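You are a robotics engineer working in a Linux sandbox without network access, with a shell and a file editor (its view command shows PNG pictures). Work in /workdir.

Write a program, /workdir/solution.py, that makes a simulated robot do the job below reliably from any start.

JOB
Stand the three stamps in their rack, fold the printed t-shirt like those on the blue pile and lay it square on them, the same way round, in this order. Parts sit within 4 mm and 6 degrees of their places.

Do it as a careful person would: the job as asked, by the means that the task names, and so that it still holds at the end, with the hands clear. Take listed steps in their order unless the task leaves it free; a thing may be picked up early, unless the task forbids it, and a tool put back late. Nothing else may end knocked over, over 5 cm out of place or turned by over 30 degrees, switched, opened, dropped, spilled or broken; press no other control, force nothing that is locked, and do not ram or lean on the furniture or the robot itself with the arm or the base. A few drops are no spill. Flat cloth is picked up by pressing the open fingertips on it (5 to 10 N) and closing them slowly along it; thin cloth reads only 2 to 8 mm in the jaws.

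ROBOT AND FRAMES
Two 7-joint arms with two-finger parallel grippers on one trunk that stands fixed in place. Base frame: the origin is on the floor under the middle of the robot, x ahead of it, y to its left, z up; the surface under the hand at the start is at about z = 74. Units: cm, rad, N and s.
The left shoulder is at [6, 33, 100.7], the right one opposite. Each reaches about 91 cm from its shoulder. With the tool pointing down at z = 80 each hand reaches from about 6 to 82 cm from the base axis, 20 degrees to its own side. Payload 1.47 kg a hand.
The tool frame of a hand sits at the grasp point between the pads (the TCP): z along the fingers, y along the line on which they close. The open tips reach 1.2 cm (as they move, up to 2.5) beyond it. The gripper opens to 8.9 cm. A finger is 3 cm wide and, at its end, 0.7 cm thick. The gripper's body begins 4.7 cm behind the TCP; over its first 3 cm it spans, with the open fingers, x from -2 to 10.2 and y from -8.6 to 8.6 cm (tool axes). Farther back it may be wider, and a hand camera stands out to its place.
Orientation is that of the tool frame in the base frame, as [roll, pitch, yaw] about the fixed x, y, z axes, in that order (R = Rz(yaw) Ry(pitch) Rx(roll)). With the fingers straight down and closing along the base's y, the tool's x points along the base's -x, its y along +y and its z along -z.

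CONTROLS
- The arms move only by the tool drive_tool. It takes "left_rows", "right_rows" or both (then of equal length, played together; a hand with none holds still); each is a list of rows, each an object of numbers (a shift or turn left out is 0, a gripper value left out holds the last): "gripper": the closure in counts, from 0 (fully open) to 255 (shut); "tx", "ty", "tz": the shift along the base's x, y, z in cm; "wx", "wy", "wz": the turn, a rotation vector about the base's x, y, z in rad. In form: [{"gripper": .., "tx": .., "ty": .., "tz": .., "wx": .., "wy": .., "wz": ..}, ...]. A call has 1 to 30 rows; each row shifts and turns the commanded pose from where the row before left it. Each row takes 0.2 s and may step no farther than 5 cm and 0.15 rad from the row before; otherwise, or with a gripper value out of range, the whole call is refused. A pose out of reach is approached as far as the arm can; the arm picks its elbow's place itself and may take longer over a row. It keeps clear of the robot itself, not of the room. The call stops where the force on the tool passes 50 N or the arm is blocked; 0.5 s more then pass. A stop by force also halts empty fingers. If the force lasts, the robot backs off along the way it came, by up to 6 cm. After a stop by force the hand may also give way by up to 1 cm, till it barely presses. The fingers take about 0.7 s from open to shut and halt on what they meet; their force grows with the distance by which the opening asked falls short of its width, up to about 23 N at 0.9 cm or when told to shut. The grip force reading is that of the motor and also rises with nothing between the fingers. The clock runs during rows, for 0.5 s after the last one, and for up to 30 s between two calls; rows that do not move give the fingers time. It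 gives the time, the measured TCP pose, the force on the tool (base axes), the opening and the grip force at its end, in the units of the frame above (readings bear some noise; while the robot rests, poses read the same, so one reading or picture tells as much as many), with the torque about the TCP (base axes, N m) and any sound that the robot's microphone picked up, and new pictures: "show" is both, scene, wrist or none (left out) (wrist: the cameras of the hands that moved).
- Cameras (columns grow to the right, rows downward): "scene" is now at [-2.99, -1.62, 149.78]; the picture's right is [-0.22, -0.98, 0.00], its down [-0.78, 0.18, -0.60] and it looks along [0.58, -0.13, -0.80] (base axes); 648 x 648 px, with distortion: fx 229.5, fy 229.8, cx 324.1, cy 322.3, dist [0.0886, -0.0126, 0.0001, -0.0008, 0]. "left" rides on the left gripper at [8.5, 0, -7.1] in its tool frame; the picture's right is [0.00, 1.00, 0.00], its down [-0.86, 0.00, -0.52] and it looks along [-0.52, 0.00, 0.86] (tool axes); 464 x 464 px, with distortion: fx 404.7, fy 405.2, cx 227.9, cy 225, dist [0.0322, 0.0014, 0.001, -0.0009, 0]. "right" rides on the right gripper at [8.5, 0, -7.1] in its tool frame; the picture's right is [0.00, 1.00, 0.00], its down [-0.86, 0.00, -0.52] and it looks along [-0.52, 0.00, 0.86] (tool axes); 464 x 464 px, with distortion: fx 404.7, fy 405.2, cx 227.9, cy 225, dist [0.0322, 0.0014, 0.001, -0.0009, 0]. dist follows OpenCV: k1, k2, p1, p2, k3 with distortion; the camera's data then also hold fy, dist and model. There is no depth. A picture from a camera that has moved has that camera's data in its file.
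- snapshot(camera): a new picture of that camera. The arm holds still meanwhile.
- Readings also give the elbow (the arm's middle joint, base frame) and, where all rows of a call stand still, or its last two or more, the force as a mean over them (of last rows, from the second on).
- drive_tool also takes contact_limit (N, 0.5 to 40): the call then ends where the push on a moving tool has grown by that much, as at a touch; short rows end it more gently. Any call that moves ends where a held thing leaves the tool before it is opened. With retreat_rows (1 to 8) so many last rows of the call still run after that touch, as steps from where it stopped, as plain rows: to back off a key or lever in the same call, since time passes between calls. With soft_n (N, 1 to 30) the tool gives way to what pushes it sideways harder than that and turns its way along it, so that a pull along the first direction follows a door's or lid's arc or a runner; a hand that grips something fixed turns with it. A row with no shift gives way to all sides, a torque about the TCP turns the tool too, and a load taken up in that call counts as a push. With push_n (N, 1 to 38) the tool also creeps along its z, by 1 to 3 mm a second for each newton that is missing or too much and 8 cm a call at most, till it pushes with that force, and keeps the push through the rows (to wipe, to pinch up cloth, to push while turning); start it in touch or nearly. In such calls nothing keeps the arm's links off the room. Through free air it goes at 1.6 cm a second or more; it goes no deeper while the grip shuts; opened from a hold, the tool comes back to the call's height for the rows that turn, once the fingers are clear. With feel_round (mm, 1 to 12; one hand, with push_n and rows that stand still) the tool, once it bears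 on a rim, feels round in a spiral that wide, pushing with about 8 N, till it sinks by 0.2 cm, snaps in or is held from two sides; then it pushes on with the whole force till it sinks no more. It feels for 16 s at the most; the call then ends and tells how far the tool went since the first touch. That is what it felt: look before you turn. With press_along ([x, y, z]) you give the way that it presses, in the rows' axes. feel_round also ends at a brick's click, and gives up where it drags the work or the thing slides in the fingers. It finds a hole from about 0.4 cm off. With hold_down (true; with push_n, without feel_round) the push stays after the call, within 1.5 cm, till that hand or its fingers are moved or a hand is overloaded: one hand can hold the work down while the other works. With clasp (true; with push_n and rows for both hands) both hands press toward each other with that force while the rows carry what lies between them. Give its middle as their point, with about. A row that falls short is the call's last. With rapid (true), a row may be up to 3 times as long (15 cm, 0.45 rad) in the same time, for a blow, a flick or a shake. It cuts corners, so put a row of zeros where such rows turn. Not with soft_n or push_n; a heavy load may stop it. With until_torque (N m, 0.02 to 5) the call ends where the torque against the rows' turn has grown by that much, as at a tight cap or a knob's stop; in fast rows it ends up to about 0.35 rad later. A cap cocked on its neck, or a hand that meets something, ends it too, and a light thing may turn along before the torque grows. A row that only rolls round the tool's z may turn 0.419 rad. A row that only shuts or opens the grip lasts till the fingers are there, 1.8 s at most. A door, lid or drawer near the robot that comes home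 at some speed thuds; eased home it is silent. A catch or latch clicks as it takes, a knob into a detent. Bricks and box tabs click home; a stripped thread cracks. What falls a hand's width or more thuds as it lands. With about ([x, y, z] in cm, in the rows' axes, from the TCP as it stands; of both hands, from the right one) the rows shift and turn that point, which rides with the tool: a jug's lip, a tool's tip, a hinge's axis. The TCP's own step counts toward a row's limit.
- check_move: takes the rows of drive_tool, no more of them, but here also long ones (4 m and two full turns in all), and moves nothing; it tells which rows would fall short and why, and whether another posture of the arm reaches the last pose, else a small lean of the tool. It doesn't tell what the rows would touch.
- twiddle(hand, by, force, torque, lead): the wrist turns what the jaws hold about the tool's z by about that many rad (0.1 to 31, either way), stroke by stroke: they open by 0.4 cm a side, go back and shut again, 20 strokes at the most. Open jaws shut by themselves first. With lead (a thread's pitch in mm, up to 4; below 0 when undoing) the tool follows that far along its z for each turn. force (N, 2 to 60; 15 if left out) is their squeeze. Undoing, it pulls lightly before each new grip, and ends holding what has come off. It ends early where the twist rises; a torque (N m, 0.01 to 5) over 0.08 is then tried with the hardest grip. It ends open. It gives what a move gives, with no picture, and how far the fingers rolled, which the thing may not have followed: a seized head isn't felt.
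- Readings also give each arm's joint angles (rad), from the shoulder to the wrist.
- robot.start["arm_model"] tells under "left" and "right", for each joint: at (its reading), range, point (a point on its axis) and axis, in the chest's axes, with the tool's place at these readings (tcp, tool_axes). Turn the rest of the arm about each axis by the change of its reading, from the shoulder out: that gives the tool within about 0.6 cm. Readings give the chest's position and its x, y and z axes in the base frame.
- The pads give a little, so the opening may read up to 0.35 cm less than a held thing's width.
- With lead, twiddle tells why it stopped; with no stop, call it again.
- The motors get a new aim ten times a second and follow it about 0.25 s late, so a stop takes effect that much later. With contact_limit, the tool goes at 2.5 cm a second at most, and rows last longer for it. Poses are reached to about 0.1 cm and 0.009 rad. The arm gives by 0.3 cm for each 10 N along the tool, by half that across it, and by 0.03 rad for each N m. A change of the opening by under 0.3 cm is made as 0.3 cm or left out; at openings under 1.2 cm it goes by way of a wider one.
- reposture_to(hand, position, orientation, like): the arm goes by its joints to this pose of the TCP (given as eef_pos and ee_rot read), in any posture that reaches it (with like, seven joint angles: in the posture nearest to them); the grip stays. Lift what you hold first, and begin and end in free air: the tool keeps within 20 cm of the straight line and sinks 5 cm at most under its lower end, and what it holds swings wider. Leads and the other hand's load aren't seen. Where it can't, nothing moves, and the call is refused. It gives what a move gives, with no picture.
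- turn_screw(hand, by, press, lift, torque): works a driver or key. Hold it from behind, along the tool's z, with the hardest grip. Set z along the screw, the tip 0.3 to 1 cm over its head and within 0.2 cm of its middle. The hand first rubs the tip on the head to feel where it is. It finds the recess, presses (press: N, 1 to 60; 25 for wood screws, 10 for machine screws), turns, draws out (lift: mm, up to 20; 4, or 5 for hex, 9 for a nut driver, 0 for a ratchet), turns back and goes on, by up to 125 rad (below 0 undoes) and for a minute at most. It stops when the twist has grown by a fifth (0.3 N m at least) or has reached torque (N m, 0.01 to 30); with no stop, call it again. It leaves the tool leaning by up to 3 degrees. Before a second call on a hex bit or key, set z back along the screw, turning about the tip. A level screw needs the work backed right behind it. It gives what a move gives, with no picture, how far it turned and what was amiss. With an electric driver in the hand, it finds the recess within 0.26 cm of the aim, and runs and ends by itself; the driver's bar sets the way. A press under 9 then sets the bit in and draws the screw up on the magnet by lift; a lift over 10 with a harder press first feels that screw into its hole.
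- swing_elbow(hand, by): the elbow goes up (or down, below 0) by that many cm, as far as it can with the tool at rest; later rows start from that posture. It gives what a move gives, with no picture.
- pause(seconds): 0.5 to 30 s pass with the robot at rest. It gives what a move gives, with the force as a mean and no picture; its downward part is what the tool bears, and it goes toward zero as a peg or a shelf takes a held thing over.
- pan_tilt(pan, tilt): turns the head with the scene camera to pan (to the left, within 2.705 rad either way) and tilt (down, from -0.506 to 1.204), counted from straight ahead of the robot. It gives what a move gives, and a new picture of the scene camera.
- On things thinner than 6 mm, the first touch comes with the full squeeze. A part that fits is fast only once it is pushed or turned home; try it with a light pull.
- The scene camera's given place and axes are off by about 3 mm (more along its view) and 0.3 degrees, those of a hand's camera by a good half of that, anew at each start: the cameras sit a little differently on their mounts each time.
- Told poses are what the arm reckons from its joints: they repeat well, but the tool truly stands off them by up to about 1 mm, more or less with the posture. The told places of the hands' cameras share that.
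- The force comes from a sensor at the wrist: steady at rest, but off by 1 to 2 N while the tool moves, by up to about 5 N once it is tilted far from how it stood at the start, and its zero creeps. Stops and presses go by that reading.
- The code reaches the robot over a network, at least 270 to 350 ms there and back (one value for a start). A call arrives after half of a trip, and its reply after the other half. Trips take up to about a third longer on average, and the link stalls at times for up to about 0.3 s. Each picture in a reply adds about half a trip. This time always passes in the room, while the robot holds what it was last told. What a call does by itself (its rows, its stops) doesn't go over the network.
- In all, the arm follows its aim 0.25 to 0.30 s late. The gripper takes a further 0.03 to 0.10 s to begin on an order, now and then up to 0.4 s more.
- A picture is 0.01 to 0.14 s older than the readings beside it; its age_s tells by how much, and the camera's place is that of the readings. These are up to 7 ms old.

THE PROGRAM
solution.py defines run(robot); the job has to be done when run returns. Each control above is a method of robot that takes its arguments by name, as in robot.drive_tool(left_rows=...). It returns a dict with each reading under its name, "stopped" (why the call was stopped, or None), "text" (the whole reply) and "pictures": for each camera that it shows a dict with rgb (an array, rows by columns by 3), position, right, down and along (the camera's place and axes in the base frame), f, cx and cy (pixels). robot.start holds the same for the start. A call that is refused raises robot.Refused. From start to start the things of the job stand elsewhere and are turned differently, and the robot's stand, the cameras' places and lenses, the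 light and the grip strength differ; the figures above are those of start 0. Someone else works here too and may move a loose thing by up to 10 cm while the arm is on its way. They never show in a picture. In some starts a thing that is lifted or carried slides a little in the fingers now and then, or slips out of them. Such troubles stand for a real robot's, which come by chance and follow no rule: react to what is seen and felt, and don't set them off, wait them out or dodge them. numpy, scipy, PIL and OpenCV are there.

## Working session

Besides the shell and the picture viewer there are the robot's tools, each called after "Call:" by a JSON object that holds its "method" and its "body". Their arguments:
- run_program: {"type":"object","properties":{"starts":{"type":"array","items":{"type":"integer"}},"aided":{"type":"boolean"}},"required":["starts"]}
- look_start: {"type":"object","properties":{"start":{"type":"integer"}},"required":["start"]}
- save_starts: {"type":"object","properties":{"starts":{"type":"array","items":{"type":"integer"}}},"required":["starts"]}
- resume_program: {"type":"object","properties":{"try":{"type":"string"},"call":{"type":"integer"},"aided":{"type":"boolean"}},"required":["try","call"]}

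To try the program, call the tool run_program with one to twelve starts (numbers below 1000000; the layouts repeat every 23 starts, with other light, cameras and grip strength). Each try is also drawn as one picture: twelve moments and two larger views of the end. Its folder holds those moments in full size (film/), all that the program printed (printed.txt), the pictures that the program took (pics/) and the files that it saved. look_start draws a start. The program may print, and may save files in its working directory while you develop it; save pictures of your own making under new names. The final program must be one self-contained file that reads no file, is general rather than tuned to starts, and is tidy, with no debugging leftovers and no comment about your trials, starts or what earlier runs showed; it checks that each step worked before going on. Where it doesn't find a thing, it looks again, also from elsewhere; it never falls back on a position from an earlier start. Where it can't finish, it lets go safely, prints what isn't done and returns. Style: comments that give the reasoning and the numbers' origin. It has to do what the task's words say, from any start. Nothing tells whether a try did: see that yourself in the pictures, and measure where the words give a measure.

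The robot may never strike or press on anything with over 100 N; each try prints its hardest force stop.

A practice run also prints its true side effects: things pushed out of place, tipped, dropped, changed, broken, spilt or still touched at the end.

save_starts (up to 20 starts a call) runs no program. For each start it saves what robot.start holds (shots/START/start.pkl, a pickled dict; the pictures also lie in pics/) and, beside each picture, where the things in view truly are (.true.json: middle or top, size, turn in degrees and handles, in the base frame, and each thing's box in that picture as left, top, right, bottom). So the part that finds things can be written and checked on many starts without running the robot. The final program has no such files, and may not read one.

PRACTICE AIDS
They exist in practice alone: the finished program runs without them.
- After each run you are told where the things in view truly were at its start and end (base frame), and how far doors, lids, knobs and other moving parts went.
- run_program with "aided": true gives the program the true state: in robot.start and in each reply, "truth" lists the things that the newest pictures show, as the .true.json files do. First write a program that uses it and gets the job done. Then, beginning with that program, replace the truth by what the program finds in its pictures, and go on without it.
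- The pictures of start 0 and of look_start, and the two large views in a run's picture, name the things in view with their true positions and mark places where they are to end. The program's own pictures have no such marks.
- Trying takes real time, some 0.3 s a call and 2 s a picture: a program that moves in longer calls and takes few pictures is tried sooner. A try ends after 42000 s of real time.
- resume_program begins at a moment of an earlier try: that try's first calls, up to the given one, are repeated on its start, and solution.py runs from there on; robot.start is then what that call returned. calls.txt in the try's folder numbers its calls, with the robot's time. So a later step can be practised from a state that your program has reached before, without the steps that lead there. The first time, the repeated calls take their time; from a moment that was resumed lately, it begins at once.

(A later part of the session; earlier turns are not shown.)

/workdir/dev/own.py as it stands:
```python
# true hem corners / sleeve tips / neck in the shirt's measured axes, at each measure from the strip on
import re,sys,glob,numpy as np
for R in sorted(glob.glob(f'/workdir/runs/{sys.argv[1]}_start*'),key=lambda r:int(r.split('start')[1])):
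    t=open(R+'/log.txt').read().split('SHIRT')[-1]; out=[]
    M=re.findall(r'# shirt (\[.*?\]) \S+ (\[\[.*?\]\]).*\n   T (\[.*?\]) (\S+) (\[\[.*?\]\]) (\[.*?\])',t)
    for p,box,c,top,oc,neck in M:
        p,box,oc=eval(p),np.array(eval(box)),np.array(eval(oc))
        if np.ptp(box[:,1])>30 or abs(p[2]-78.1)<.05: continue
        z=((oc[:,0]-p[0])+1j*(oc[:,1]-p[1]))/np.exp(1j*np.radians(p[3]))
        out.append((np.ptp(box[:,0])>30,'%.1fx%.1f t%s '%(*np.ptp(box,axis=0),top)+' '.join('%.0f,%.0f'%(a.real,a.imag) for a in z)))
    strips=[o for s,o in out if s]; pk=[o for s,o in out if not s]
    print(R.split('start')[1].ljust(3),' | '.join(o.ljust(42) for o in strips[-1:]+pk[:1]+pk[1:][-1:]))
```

Call:
{"method": "run_program", "body": {"starts": [0,2,3,4,5,6,12,1,8,10,15,16], "aided": true}}

```text
start 0: the program ran to its end; ended at 386 s after 150 calls; force stops 0; side effects: none; picture: runs/015_start0/film.png
truly, at the start (base frame, cm): stamp rack middle [57.5, 13.5, 75.0], turned 180.0 degrees; carved stamp middle [41.9, 6.9, 76.3], turned 143.0 degrees; carved stamp middle [48.8, 26.9, 76.3], turned -168.0 degrees; carved stamp middle [47.8, 16.4, 76.3], turned 112.0 degrees; printed t-shirt middle [60.1, -20.0, 74.2], its own corners (two of the hem, then the upper outer ends) [[37.0, -3.3, 74.2], [37.0, -36.6, 74.2], [71.6, -45.2, 74.3], [71.6, 5.2, 74.3]], the middle of its top edge [80.4, -20.0, 74.2], 100% lying open
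truly, at the end (base frame, cm): stamp rack middle [56.9, 14.0, 75.0], turned -179.0 degrees; carved stamp middle [57.1, 7.7, 77.3], turned -177.0 degrees; carved stamp middle [56.8, 20.2, 77.3], turned -179.0 degrees; carved stamp middle [57.0, 13.9, 77.3], turned -179.0 degrees; printed t-shirt middle [53.1, -57.2, 79.2], its own corners (two of the hem, then the upper outer ends) [[60.4, -47.0, 75.7], [60.4, -61.7, 79.1], [59.7, -63.4, 79.8], [57.4, -57.8, 79.3]], the middle of its top edge [63.8, -60.6, 78.3], 31% lying open; folded blue t-shirt middle [54.7, -59.0, 77.1], turned -92.0 degrees; folded blue t-shirt middle [55.7, -60.0, 75.0], turned -94.0 degrees

start 2: the program ran to its end; ended at 417 s after 160 calls; force stops 0; side effects: none; picture: runs/015_start2/film.png
truly, at the start (base frame, cm): stamp rack middle [73.5, 23.8, 75.0], turned -161.0 degrees; carved stamp middle [58.0, 36.3, 76.3], turned -142.0 degrees; carved stamp middle [43.6, 17.3, 76.3], turned -40.0 degrees; carved stamp middle [63.2, 20.9, 76.3], turned 4.0 degrees; printed t-shirt middle [65.1, -15.0, 74.2], its own corners (two of the hem, then the upper outer ends) [[42.0, 1.7, 74.2], [42.0, -31.6, 74.2], [76.6, -40.2, 74.3], [76.6, 10.2, 74.3]], the middle of its top edge [85.4, -15.0, 74.2], 100% lying open; folded blue t-shirt middle [56.2, -48.6, 77.1], turned -95.0 degrees
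truly, at the end (base frame, cm): stamp rack middle [72.9, 24.0, 75.0], turned -159.0 degrees; carved stamp middle [70.8, 29.8, 77.3], turned -160.0 degrees; carved stamp middle [75.2, 18.1, 77.3], turned 21.0 degrees; carved stamp middle [73.0, 23.9, 77.3], turned 20.0 degrees; printed t-shirt middle [54.3, -49.0, 79.5], its own corners (two of the hem, then the upper outer ends) [[63.1, -45.5, 78.9], [62.0, -53.9, 79.4], [59.7, -49.5, 78.7], [58.9, -52.2, 80.8]], the middle of its top edge [65.7, -49.5, 78.3], 29% lying open; folded blue t-shirt middle [56.2, -48.6, 77.1], turned -95.0 degrees; folded blue t-shirt middle [57.2, -49.9, 75.0], turned -98.0 degrees

start 3: the program ran to its end; ended at 413 s after 160 calls; force stops 0; side effects: none; picture: runs/015_start3/film.png
truly, at the start (base frame, cm): stamp rack middle [66.5, 21.9, 75.0], turned -172.0 degrees; carved stamp middle [53.7, 10.3, 76.3], turned 59.0 degrees; carved stamp middle [51.5, 27.2, 76.3], turned 165.0 degrees; carved stamp middle [43.0, 14.1, 76.3], turned -87.0 degrees; printed t-shirt middle [65.1, -15.0, 74.2], its own corners (two of the hem, then the upper outer ends) [[42.0, 1.7, 74.2], [42.0, -31.6, 74.2], [76.6, -40.2, 74.3], [76.6, 10.2, 74.3]], the middle of its top edge [85.4, -15.0, 74.2], 100% lying open
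truly, at the end (base frame, cm): stamp rack middle [66.2, 22.3, 75.0], turned -173.0 degrees; carved stamp middle [66.2, 22.2, 77.3], turned 7.0 degrees; carved stamp middle [67.0, 16.1, 77.3], turned -172.0 degrees; carved stamp middle [65.4, 28.5, 77.3], turned 7.0 degrees; printed t-shirt middle [61.6, -48.2, 78.5], its own corners (two of the hem, then the upper outer ends) [[61.9, -31.9, 75.2], [70.3, -39.8, 75.2], [66.8, -55.6, 78.3], [67.6, -42.5, 77.3]], the middle of its top edge [72.1, -54.3, 78.3], 34% lying open; folded blue t-shirt middle [63.4, -53.8, 77.1], turned -92.0 degrees; folded blue t-shirt middle [64.4, -54.9, 75.0], turned -95.0 degrees

start 4: the program ran to its end; ended at 416 s after 160 calls; force stops 0; side effects: none; picture: runs/015_start4/film.png
truly, at the start (base frame, cm): stamp rack middle [65.5, 29.1, 75.0], turned -174.0 degrees; carved stamp middle [44.8, 11.5, 76.3], turned 112.0 degrees; carved stamp middle [55.7, -0.6, 76.3], turned -89.0 degrees; carved stamp middle [48.2, 4.2, 76.3], turned -172.0 degrees; printed t-shirt middle [65.1, -25.0, 74.2], its own corners (two of the hem, then the upper outer ends) [[42.0, -8.3, 74.2], [42.0, -41.6, 74.2], [76.6, -50.2, 74.3], [76.6, 0.2, 74.3]], the middle of its top edge [85.4, -25.0, 74.2], 100% lying open
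truly, at the end (base frame, cm): stamp rack middle [65.0, 29.6, 75.0], turned -174.0 degrees; carved stamp middle [65.0, 29.5, 77.3], turned -174.0 degrees; carved stamp middle [65.7, 23.3, 77.3], turned 7.0 degrees; carved stamp middle [64.4, 35.7, 77.3], turned -175.0 degrees; printed t-shirt middle [58.3, -64.1, 79.2], its own corners (two of the hem, then the upper outer ends) [[66.4, -56.5, 78.9], [68.0, -68.1, 79.7], [62.3, -63.8, 78.7], [62.8, -65.6, 79.1]], the middle of its top edge [69.4, -65.0, 78.3], 28% lying open; folded blue t-shirt middle [59.5, -67.0, 77.1], turned -72.0 degrees; folded blue t-shirt middle [60.5, -65.9, 75.0], turned -77.0 degrees

start 5: the program ran to its end; ended at 412 s after 160 calls; force stops 0; side effects: none; picture: runs/015_start5/film.png
truly, at the start (base frame, cm): stamp rack middle [73.0, 28.8, 75.0], turned 97.0 degrees; carved stamp middle [49.8, 31.0, 76.3], turned -42.0 degrees; carved stamp middle [47.8, 14.5, 76.3], turned -64.0 degrees; carved stamp middle [58.1, 35.7, 76.3], turned -4.0 degrees; printed t-shirt middle [65.1, -10.0, 74.2], its own corners (two of the hem, then the upper outer ends) [[42.0, 6.7, 74.2], [42.0, -26.6, 74.2], [76.6, -35.2, 74.3], [76.6, 15.2, 74.3]], the middle of its top edge [85.4, -10.0, 74.2], 100% lying open
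truly, at the end (base frame, cm): stamp rack middle [72.4, 29.1, 75.0], turned 97.0 degrees; carved stamp middle [78.6, 29.8, 77.3], turned -84.0 degrees; carved stamp middle [72.5, 29.1, 77.3], turned -83.0 degrees; carved stamp middle [66.3, 28.3, 77.3], turned -82.0 degrees; printed t-shirt middle [53.8, -41.4, 79.2], its own corners (two of the hem, then the upper outer ends) [[61.4, -33.0, 76.1], [60.5, -46.5, 79.0], [58.3, -49.6, 78.8], [59.3, -41.9, 78.7]], the middle of its top edge [64.2, -45.9, 78.4], 31% lying open; folded blue t-shirt middle [56.0, -44.0, 77.1], turned -99.0 degrees; folded blue t-shirt middle [56.8, -45.4, 75.0], turned -102.0 degrees

start 6: the program ran to its end; ended at 438 s after 173 calls; force stops 0; side effects: none; picture: runs/015_start6/film.png
truly, at the start (base frame, cm): stamp rack middle [71.0, 27.4, 75.0], turned -111.0 degrees; carved stamp middle [70.2, 15.3, 76.3], turned 98.0 degrees; carved stamp middle [57.0, 2.0, 76.3], turned -91.0 degrees; carved stamp middle [51.9, 19.0, 76.3], turned -20.0 degrees; printed t-shirt middle [65.1, -20.0, 74.2], its own corners (two of the hem, then the upper outer ends) [[42.0, -3.3, 74.2], [42.0, -36.6, 74.2], [76.6, -45.2, 74.3], [76.6, 5.2, 74.3]], the middle of its top edge [85.4, -20.0, 74.2], 100% lying open
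truly, at the end (base frame, cm): stamp rack middle [70.3, 27.1, 75.0], turned -110.0 degrees; carved stamp middle [70.4, 27.2, 77.3], turned 69.0 degrees; carved stamp middle [76.2, 25.0, 77.3], turned -110.0 degrees; carved stamp middle [64.5, 29.3, 77.3], turned 69.0 degrees; printed t-shirt middle [58.8, -52.8, 78.8], its own corners (two of the hem, then the upper outer ends) [[61.1, -36.2, 74.9], [68.0, -55.6, 78.3], [62.7, -62.6, 79.2], [63.2, -48.5, 75.9]], the middle of its top edge [69.9, -60.1, 78.3], 32% lying open; folded blue t-shirt middle [59.7, -58.2, 77.1], turned -93.0 degrees; folded blue t-shirt middle [60.7, -59.4, 75.0], turned -95.0 degrees

start 12: the program ran to its end; ended at 442 s after 168 calls; force stops 0; side effects: none; picture: runs/015_start12/film.png
truly, at the start (base frame, cm): stamp rack middle [60.7, 19.5, 75.0], turned -86.0 degrees; carved stamp middle [54.4, -5.2, 76.3], turned 171.0 degrees; carved stamp middle [57.5, 3.8, 76.3], turned -52.0 degrees; carved stamp middle [65.1, 4.8, 76.3], turned 38.0 degrees; printed t-shirt middle [70.1, -30.0, 74.2], its own corners (two of the hem, then the upper outer ends) [[47.0, -13.3, 74.2], [47.0, -46.6, 74.2], [81.6, -55.2, 74.3], [81.6, -4.8, 74.3]], the middle of its top edge [90.4, -30.0, 74.2], 100% lying open
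truly, at the end (base frame, cm): stamp rack middle [60.4, 19.8, 75.0], turned -86.0 degrees; carved stamp middle [54.3, 19.3, 77.3], turned -86.0 degrees; carved stamp middle [66.6, 20.1, 77.3], turned -87.0 degrees; carved stamp middle [60.5, 19.7, 77.3], turned 94.0 degrees; printed t-shirt middle [66.9, -69.5, 79.6], its own corners (two of the hem, then the upper outer ends) [[74.8, -63.6, 78.3], [73.2, -75.3, 78.3], [73.1, -72.0, 79.1], [72.9, -72.5, 79.4]], the middle of its top edge [76.6, -72.3, 78.3], 25% lying open; folded blue t-shirt middle [68.1, -70.9, 77.1], turned -87.0 degrees; folded blue t-shirt middle [69.1, -70.5, 75.0], turned -95.0 degrees

start 1: the program ran to its end; ended at 424 s after 164 calls; force stops 0; side effects: none; picture: runs/015_start1/film.png
truly, at the start (base frame, cm): stamp rack middle [43.0, 39.3, 75.0], turned 146.0 degrees; carved stamp middle [45.3, 7.9, 76.3], turned -146.0 degrees; carved stamp middle [48.5, 17.3, 76.3], turned -104.0 degrees; carved stamp middle [62.3, 16.2, 76.3], turned -65.0 degrees; printed t-shirt middle [55.1, -15.0, 74.2], its own corners (two of the hem, then the upper outer ends) [[32.0, 1.7, 74.2], [32.0, -31.6, 74.2], [66.6, -40.2, 74.3], [66.6, 10.2, 74.3]], the middle of its top edge [75.4, -15.0, 74.2], 100% lying open
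truly, at the end (base frame, cm): stamp rack middle [42.6, 39.4, 75.0], turned 146.0 degrees; carved stamp middle [39.1, 34.2, 77.3], turned -33.0 degrees; carved stamp middle [46.2, 44.5, 77.3], turned -35.0 degrees; carved stamp middle [42.6, 39.4, 77.3], turned -34.0 degrees; printed t-shirt middle [49.6, -53.4, 79.4], its own corners (two of the hem, then the upper outer ends) [[57.9, -48.4, 79.0], [57.0, -57.4, 79.1], [53.8, -51.7, 78.7], [53.9, -56.4, 79.3]], the middle of its top edge [61.8, -53.6, 78.3], 30% lying open; folded blue t-shirt middle [52.0, -52.9, 77.1], turned -94.0 degrees; folded blue t-shirt middle [53.0, -54.1, 75.0], turned -96.0 degrees

start 8: the program ran to its end; ended at 379 s after 151 calls; force stops 0; side effects: none; picture: runs/015_start8/film.png
truly, at the start (base frame, cm): stamp rack middle [45.6, 27.4, 75.0], turned -86.0 degrees; carved stamp middle [43.1, 6.3, 76.3], turned 58.0 degrees; carved stamp middle [40.4, 15.7, 76.3], turned -69.0 degrees; carved stamp middle [60.0, 15.8, 76.3], turned 151.0 degrees; printed t-shirt middle [55.1, -20.0, 74.2], its own corners (two of the hem, then the upper outer ends) [[32.0, -3.3, 74.2], [32.0, -36.6, 74.2], [66.6, -45.2, 74.3], [66.6, 5.2, 74.3]], the middle of its top edge [75.4, -20.0, 74.2], 100% lying open
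truly, at the end (base frame, cm): stamp rack middle [45.2, 27.6, 75.0], turned -86.0 degrees; carved stamp middle [39.1, 27.1, 77.3], turned 94.0 degrees; carved stamp middle [45.3, 27.6, 77.3], turned -86.0 degrees; carved stamp middle [51.5, 28.0, 77.3], turned 94.0 degrees; printed t-shirt middle [42.5, -56.0, 79.1], its own corners (two of the hem, then the upper outer ends) [[51.5, -49.7, 78.8], [52.0, -62.4, 78.8], [46.6, -52.3, 78.7], [46.3, -60.3, 79.7]], the middle of its top edge [54.6, -58.0, 78.3], 30% lying open; folded blue t-shirt middle [46.9, -54.8, 77.1], turned -91.0 degrees; folded blue t-shirt middle [47.9, -55.7, 75.0], turned -93.0 degrees

start 10: the program ran to its end; ended at 390 s after 151 calls; force stops 0; side effects: none; picture: runs/015_start10/film.png
truly, at the start (base frame, cm): stamp rack middle [59.4, 32.5, 75.0], turned 93.0 degrees; carved stamp middle [55.1, 8.2, 76.3], turned -180.0 degrees; carved stamp middle [63.7, 22.2, 76.3], turned -40.0 degrees; carved stamp middle [44.8, 16.0, 76.3], turned -17.0 degrees; printed t-shirt middle [60.1, -15.0, 74.2], its own corners (two of the hem, then the upper outer ends) [[37.0, 1.7, 74.2], [37.0, -31.6, 74.2], [71.6, -40.2, 74.3], [71.6, 10.2, 74.3]], the middle of its top edge [80.4, -15.0, 74.2], 100% lying open
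truly, at the end (base frame, cm): stamp rack middle [59.1, 33.0, 75.0], turned 92.0 degrees; carved stamp middle [52.9, 32.8, 77.3], turned -88.0 degrees; carved stamp middle [65.3, 33.2, 77.3], turned -89.0 degrees; carved stamp middle [59.1, 33.0, 77.3], turned 93.0 degrees; printed t-shirt middle [49.0, -53.2, 79.5], its own corners (two of the hem, then the upper outer ends) [[57.3, -50.0, 78.7], [57.5, -56.3, 79.7], [54.0, -53.3, 78.7], [53.3, -56.9, 80.4]], the middle of its top edge [60.3, -52.8, 78.3], 27% lying open; folded blue t-shirt middle [50.3, -52.8, 77.1], turned -85.0 degrees; folded blue t-shirt middle [51.6, -53.3, 75.0], turned -88.0 degrees

start 15: the program ran to its end; ended at 401 s after 151 calls; force stops 0; side effects: none; picture: runs/015_start15/film.png
truly, at the start (base frame, cm): stamp rack middle [61.3, 36.8, 75.0], turned -164.0 degrees; carved stamp middle [40.1, 34.1, 76.3], turned -171.0 degrees; carved stamp middle [52.4, 12.5, 76.3], turned -74.0 degrees; carved stamp middle [33.6, 12.1, 76.3], turned -55.0 degrees; printed t-shirt middle [55.1, -10.0, 74.2], its own corners (two of the hem, then the upper outer ends) [[32.0, 6.7, 74.2], [32.0, -26.6, 74.2], [66.6, -35.2, 74.3], [66.6, 15.2, 74.3]], the middle of its top edge [75.4, -10.0, 74.2], 100% lying open
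truly, at the end (base frame, cm): stamp rack middle [60.9, 36.8, 75.0], turned -163.0 degrees; carved stamp middle [59.2, 42.7, 77.3], turned -164.0 degrees; carved stamp middle [62.8, 30.8, 77.3], turned 17.0 degrees; carved stamp middle [61.0, 36.8, 77.3], turned 16.0 degrees; printed t-shirt middle [41.5, -52.5, 79.2], its own corners (two of the hem, then the upper outer ends) [[48.5, -44.5, 79.0], [52.2, -57.1, 78.5], [46.4, -51.9, 78.6], [47.7, -54.0, 78.9]], the middle of its top edge [53.4, -51.2, 78.3], 28% lying open; folded blue t-shirt middle [44.6, -49.4, 77.1], turned -74.0 degrees; folded blue t-shirt middle [45.9, -49.3, 75.0], turned -77.0 degrees

start 16: the program ran to its end; ended at 386 s after 151 calls; force stops 0; side effects: none; picture: runs/015_start16/film.png
truly, at the start (base frame, cm): stamp rack middle [68.9, 18.3, 75.0], turned 54.0 degrees; carved stamp middle [49.3, 23.2, 76.3], turned 99.0 degrees; carved stamp middle [41.3, 29.0, 76.3], turned 113.0 degrees; carved stamp middle [42.4, 15.2, 76.3], turned -172.0 degrees; printed t-shirt middle [60.1, -20.0, 74.2], its own corners (two of the hem, then the upper outer ends) [[37.0, -3.3, 74.2], [37.0, -36.6, 74.2], [71.6, -45.2, 74.3], [71.6, 5.2, 74.3]], the middle of its top edge [80.4, -20.0, 74.2], 100% lying open
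truly, at the end (base frame, cm): stamp rack middle [68.3, 18.3, 75.0], turned 54.0 degrees; carved stamp middle [73.5, 14.7, 77.3], turned 54.0 degrees; carved stamp middle [68.4, 18.2, 77.3], turned 54.0 degrees; carved stamp middle [63.4, 22.0, 77.3], turned -127.0 degrees; printed t-shirt middle [48.6, -62.2, 79.4], its own corners (two of the hem, then the upper outer ends) [[56.6, -55.8, 78.4], [58.2, -66.5, 79.2], [54.3, -62.6, 78.7], [54.0, -64.2, 79.1]], the middle of its top edge [60.4, -59.8, 77.9], 30% lying open; folded blue t-shirt middle [48.5, -61.1, 77.1], turned -75.0 degrees; folded blue t-shirt middle [51.4, -60.7, 75.0], turned -76.0 degrees
```

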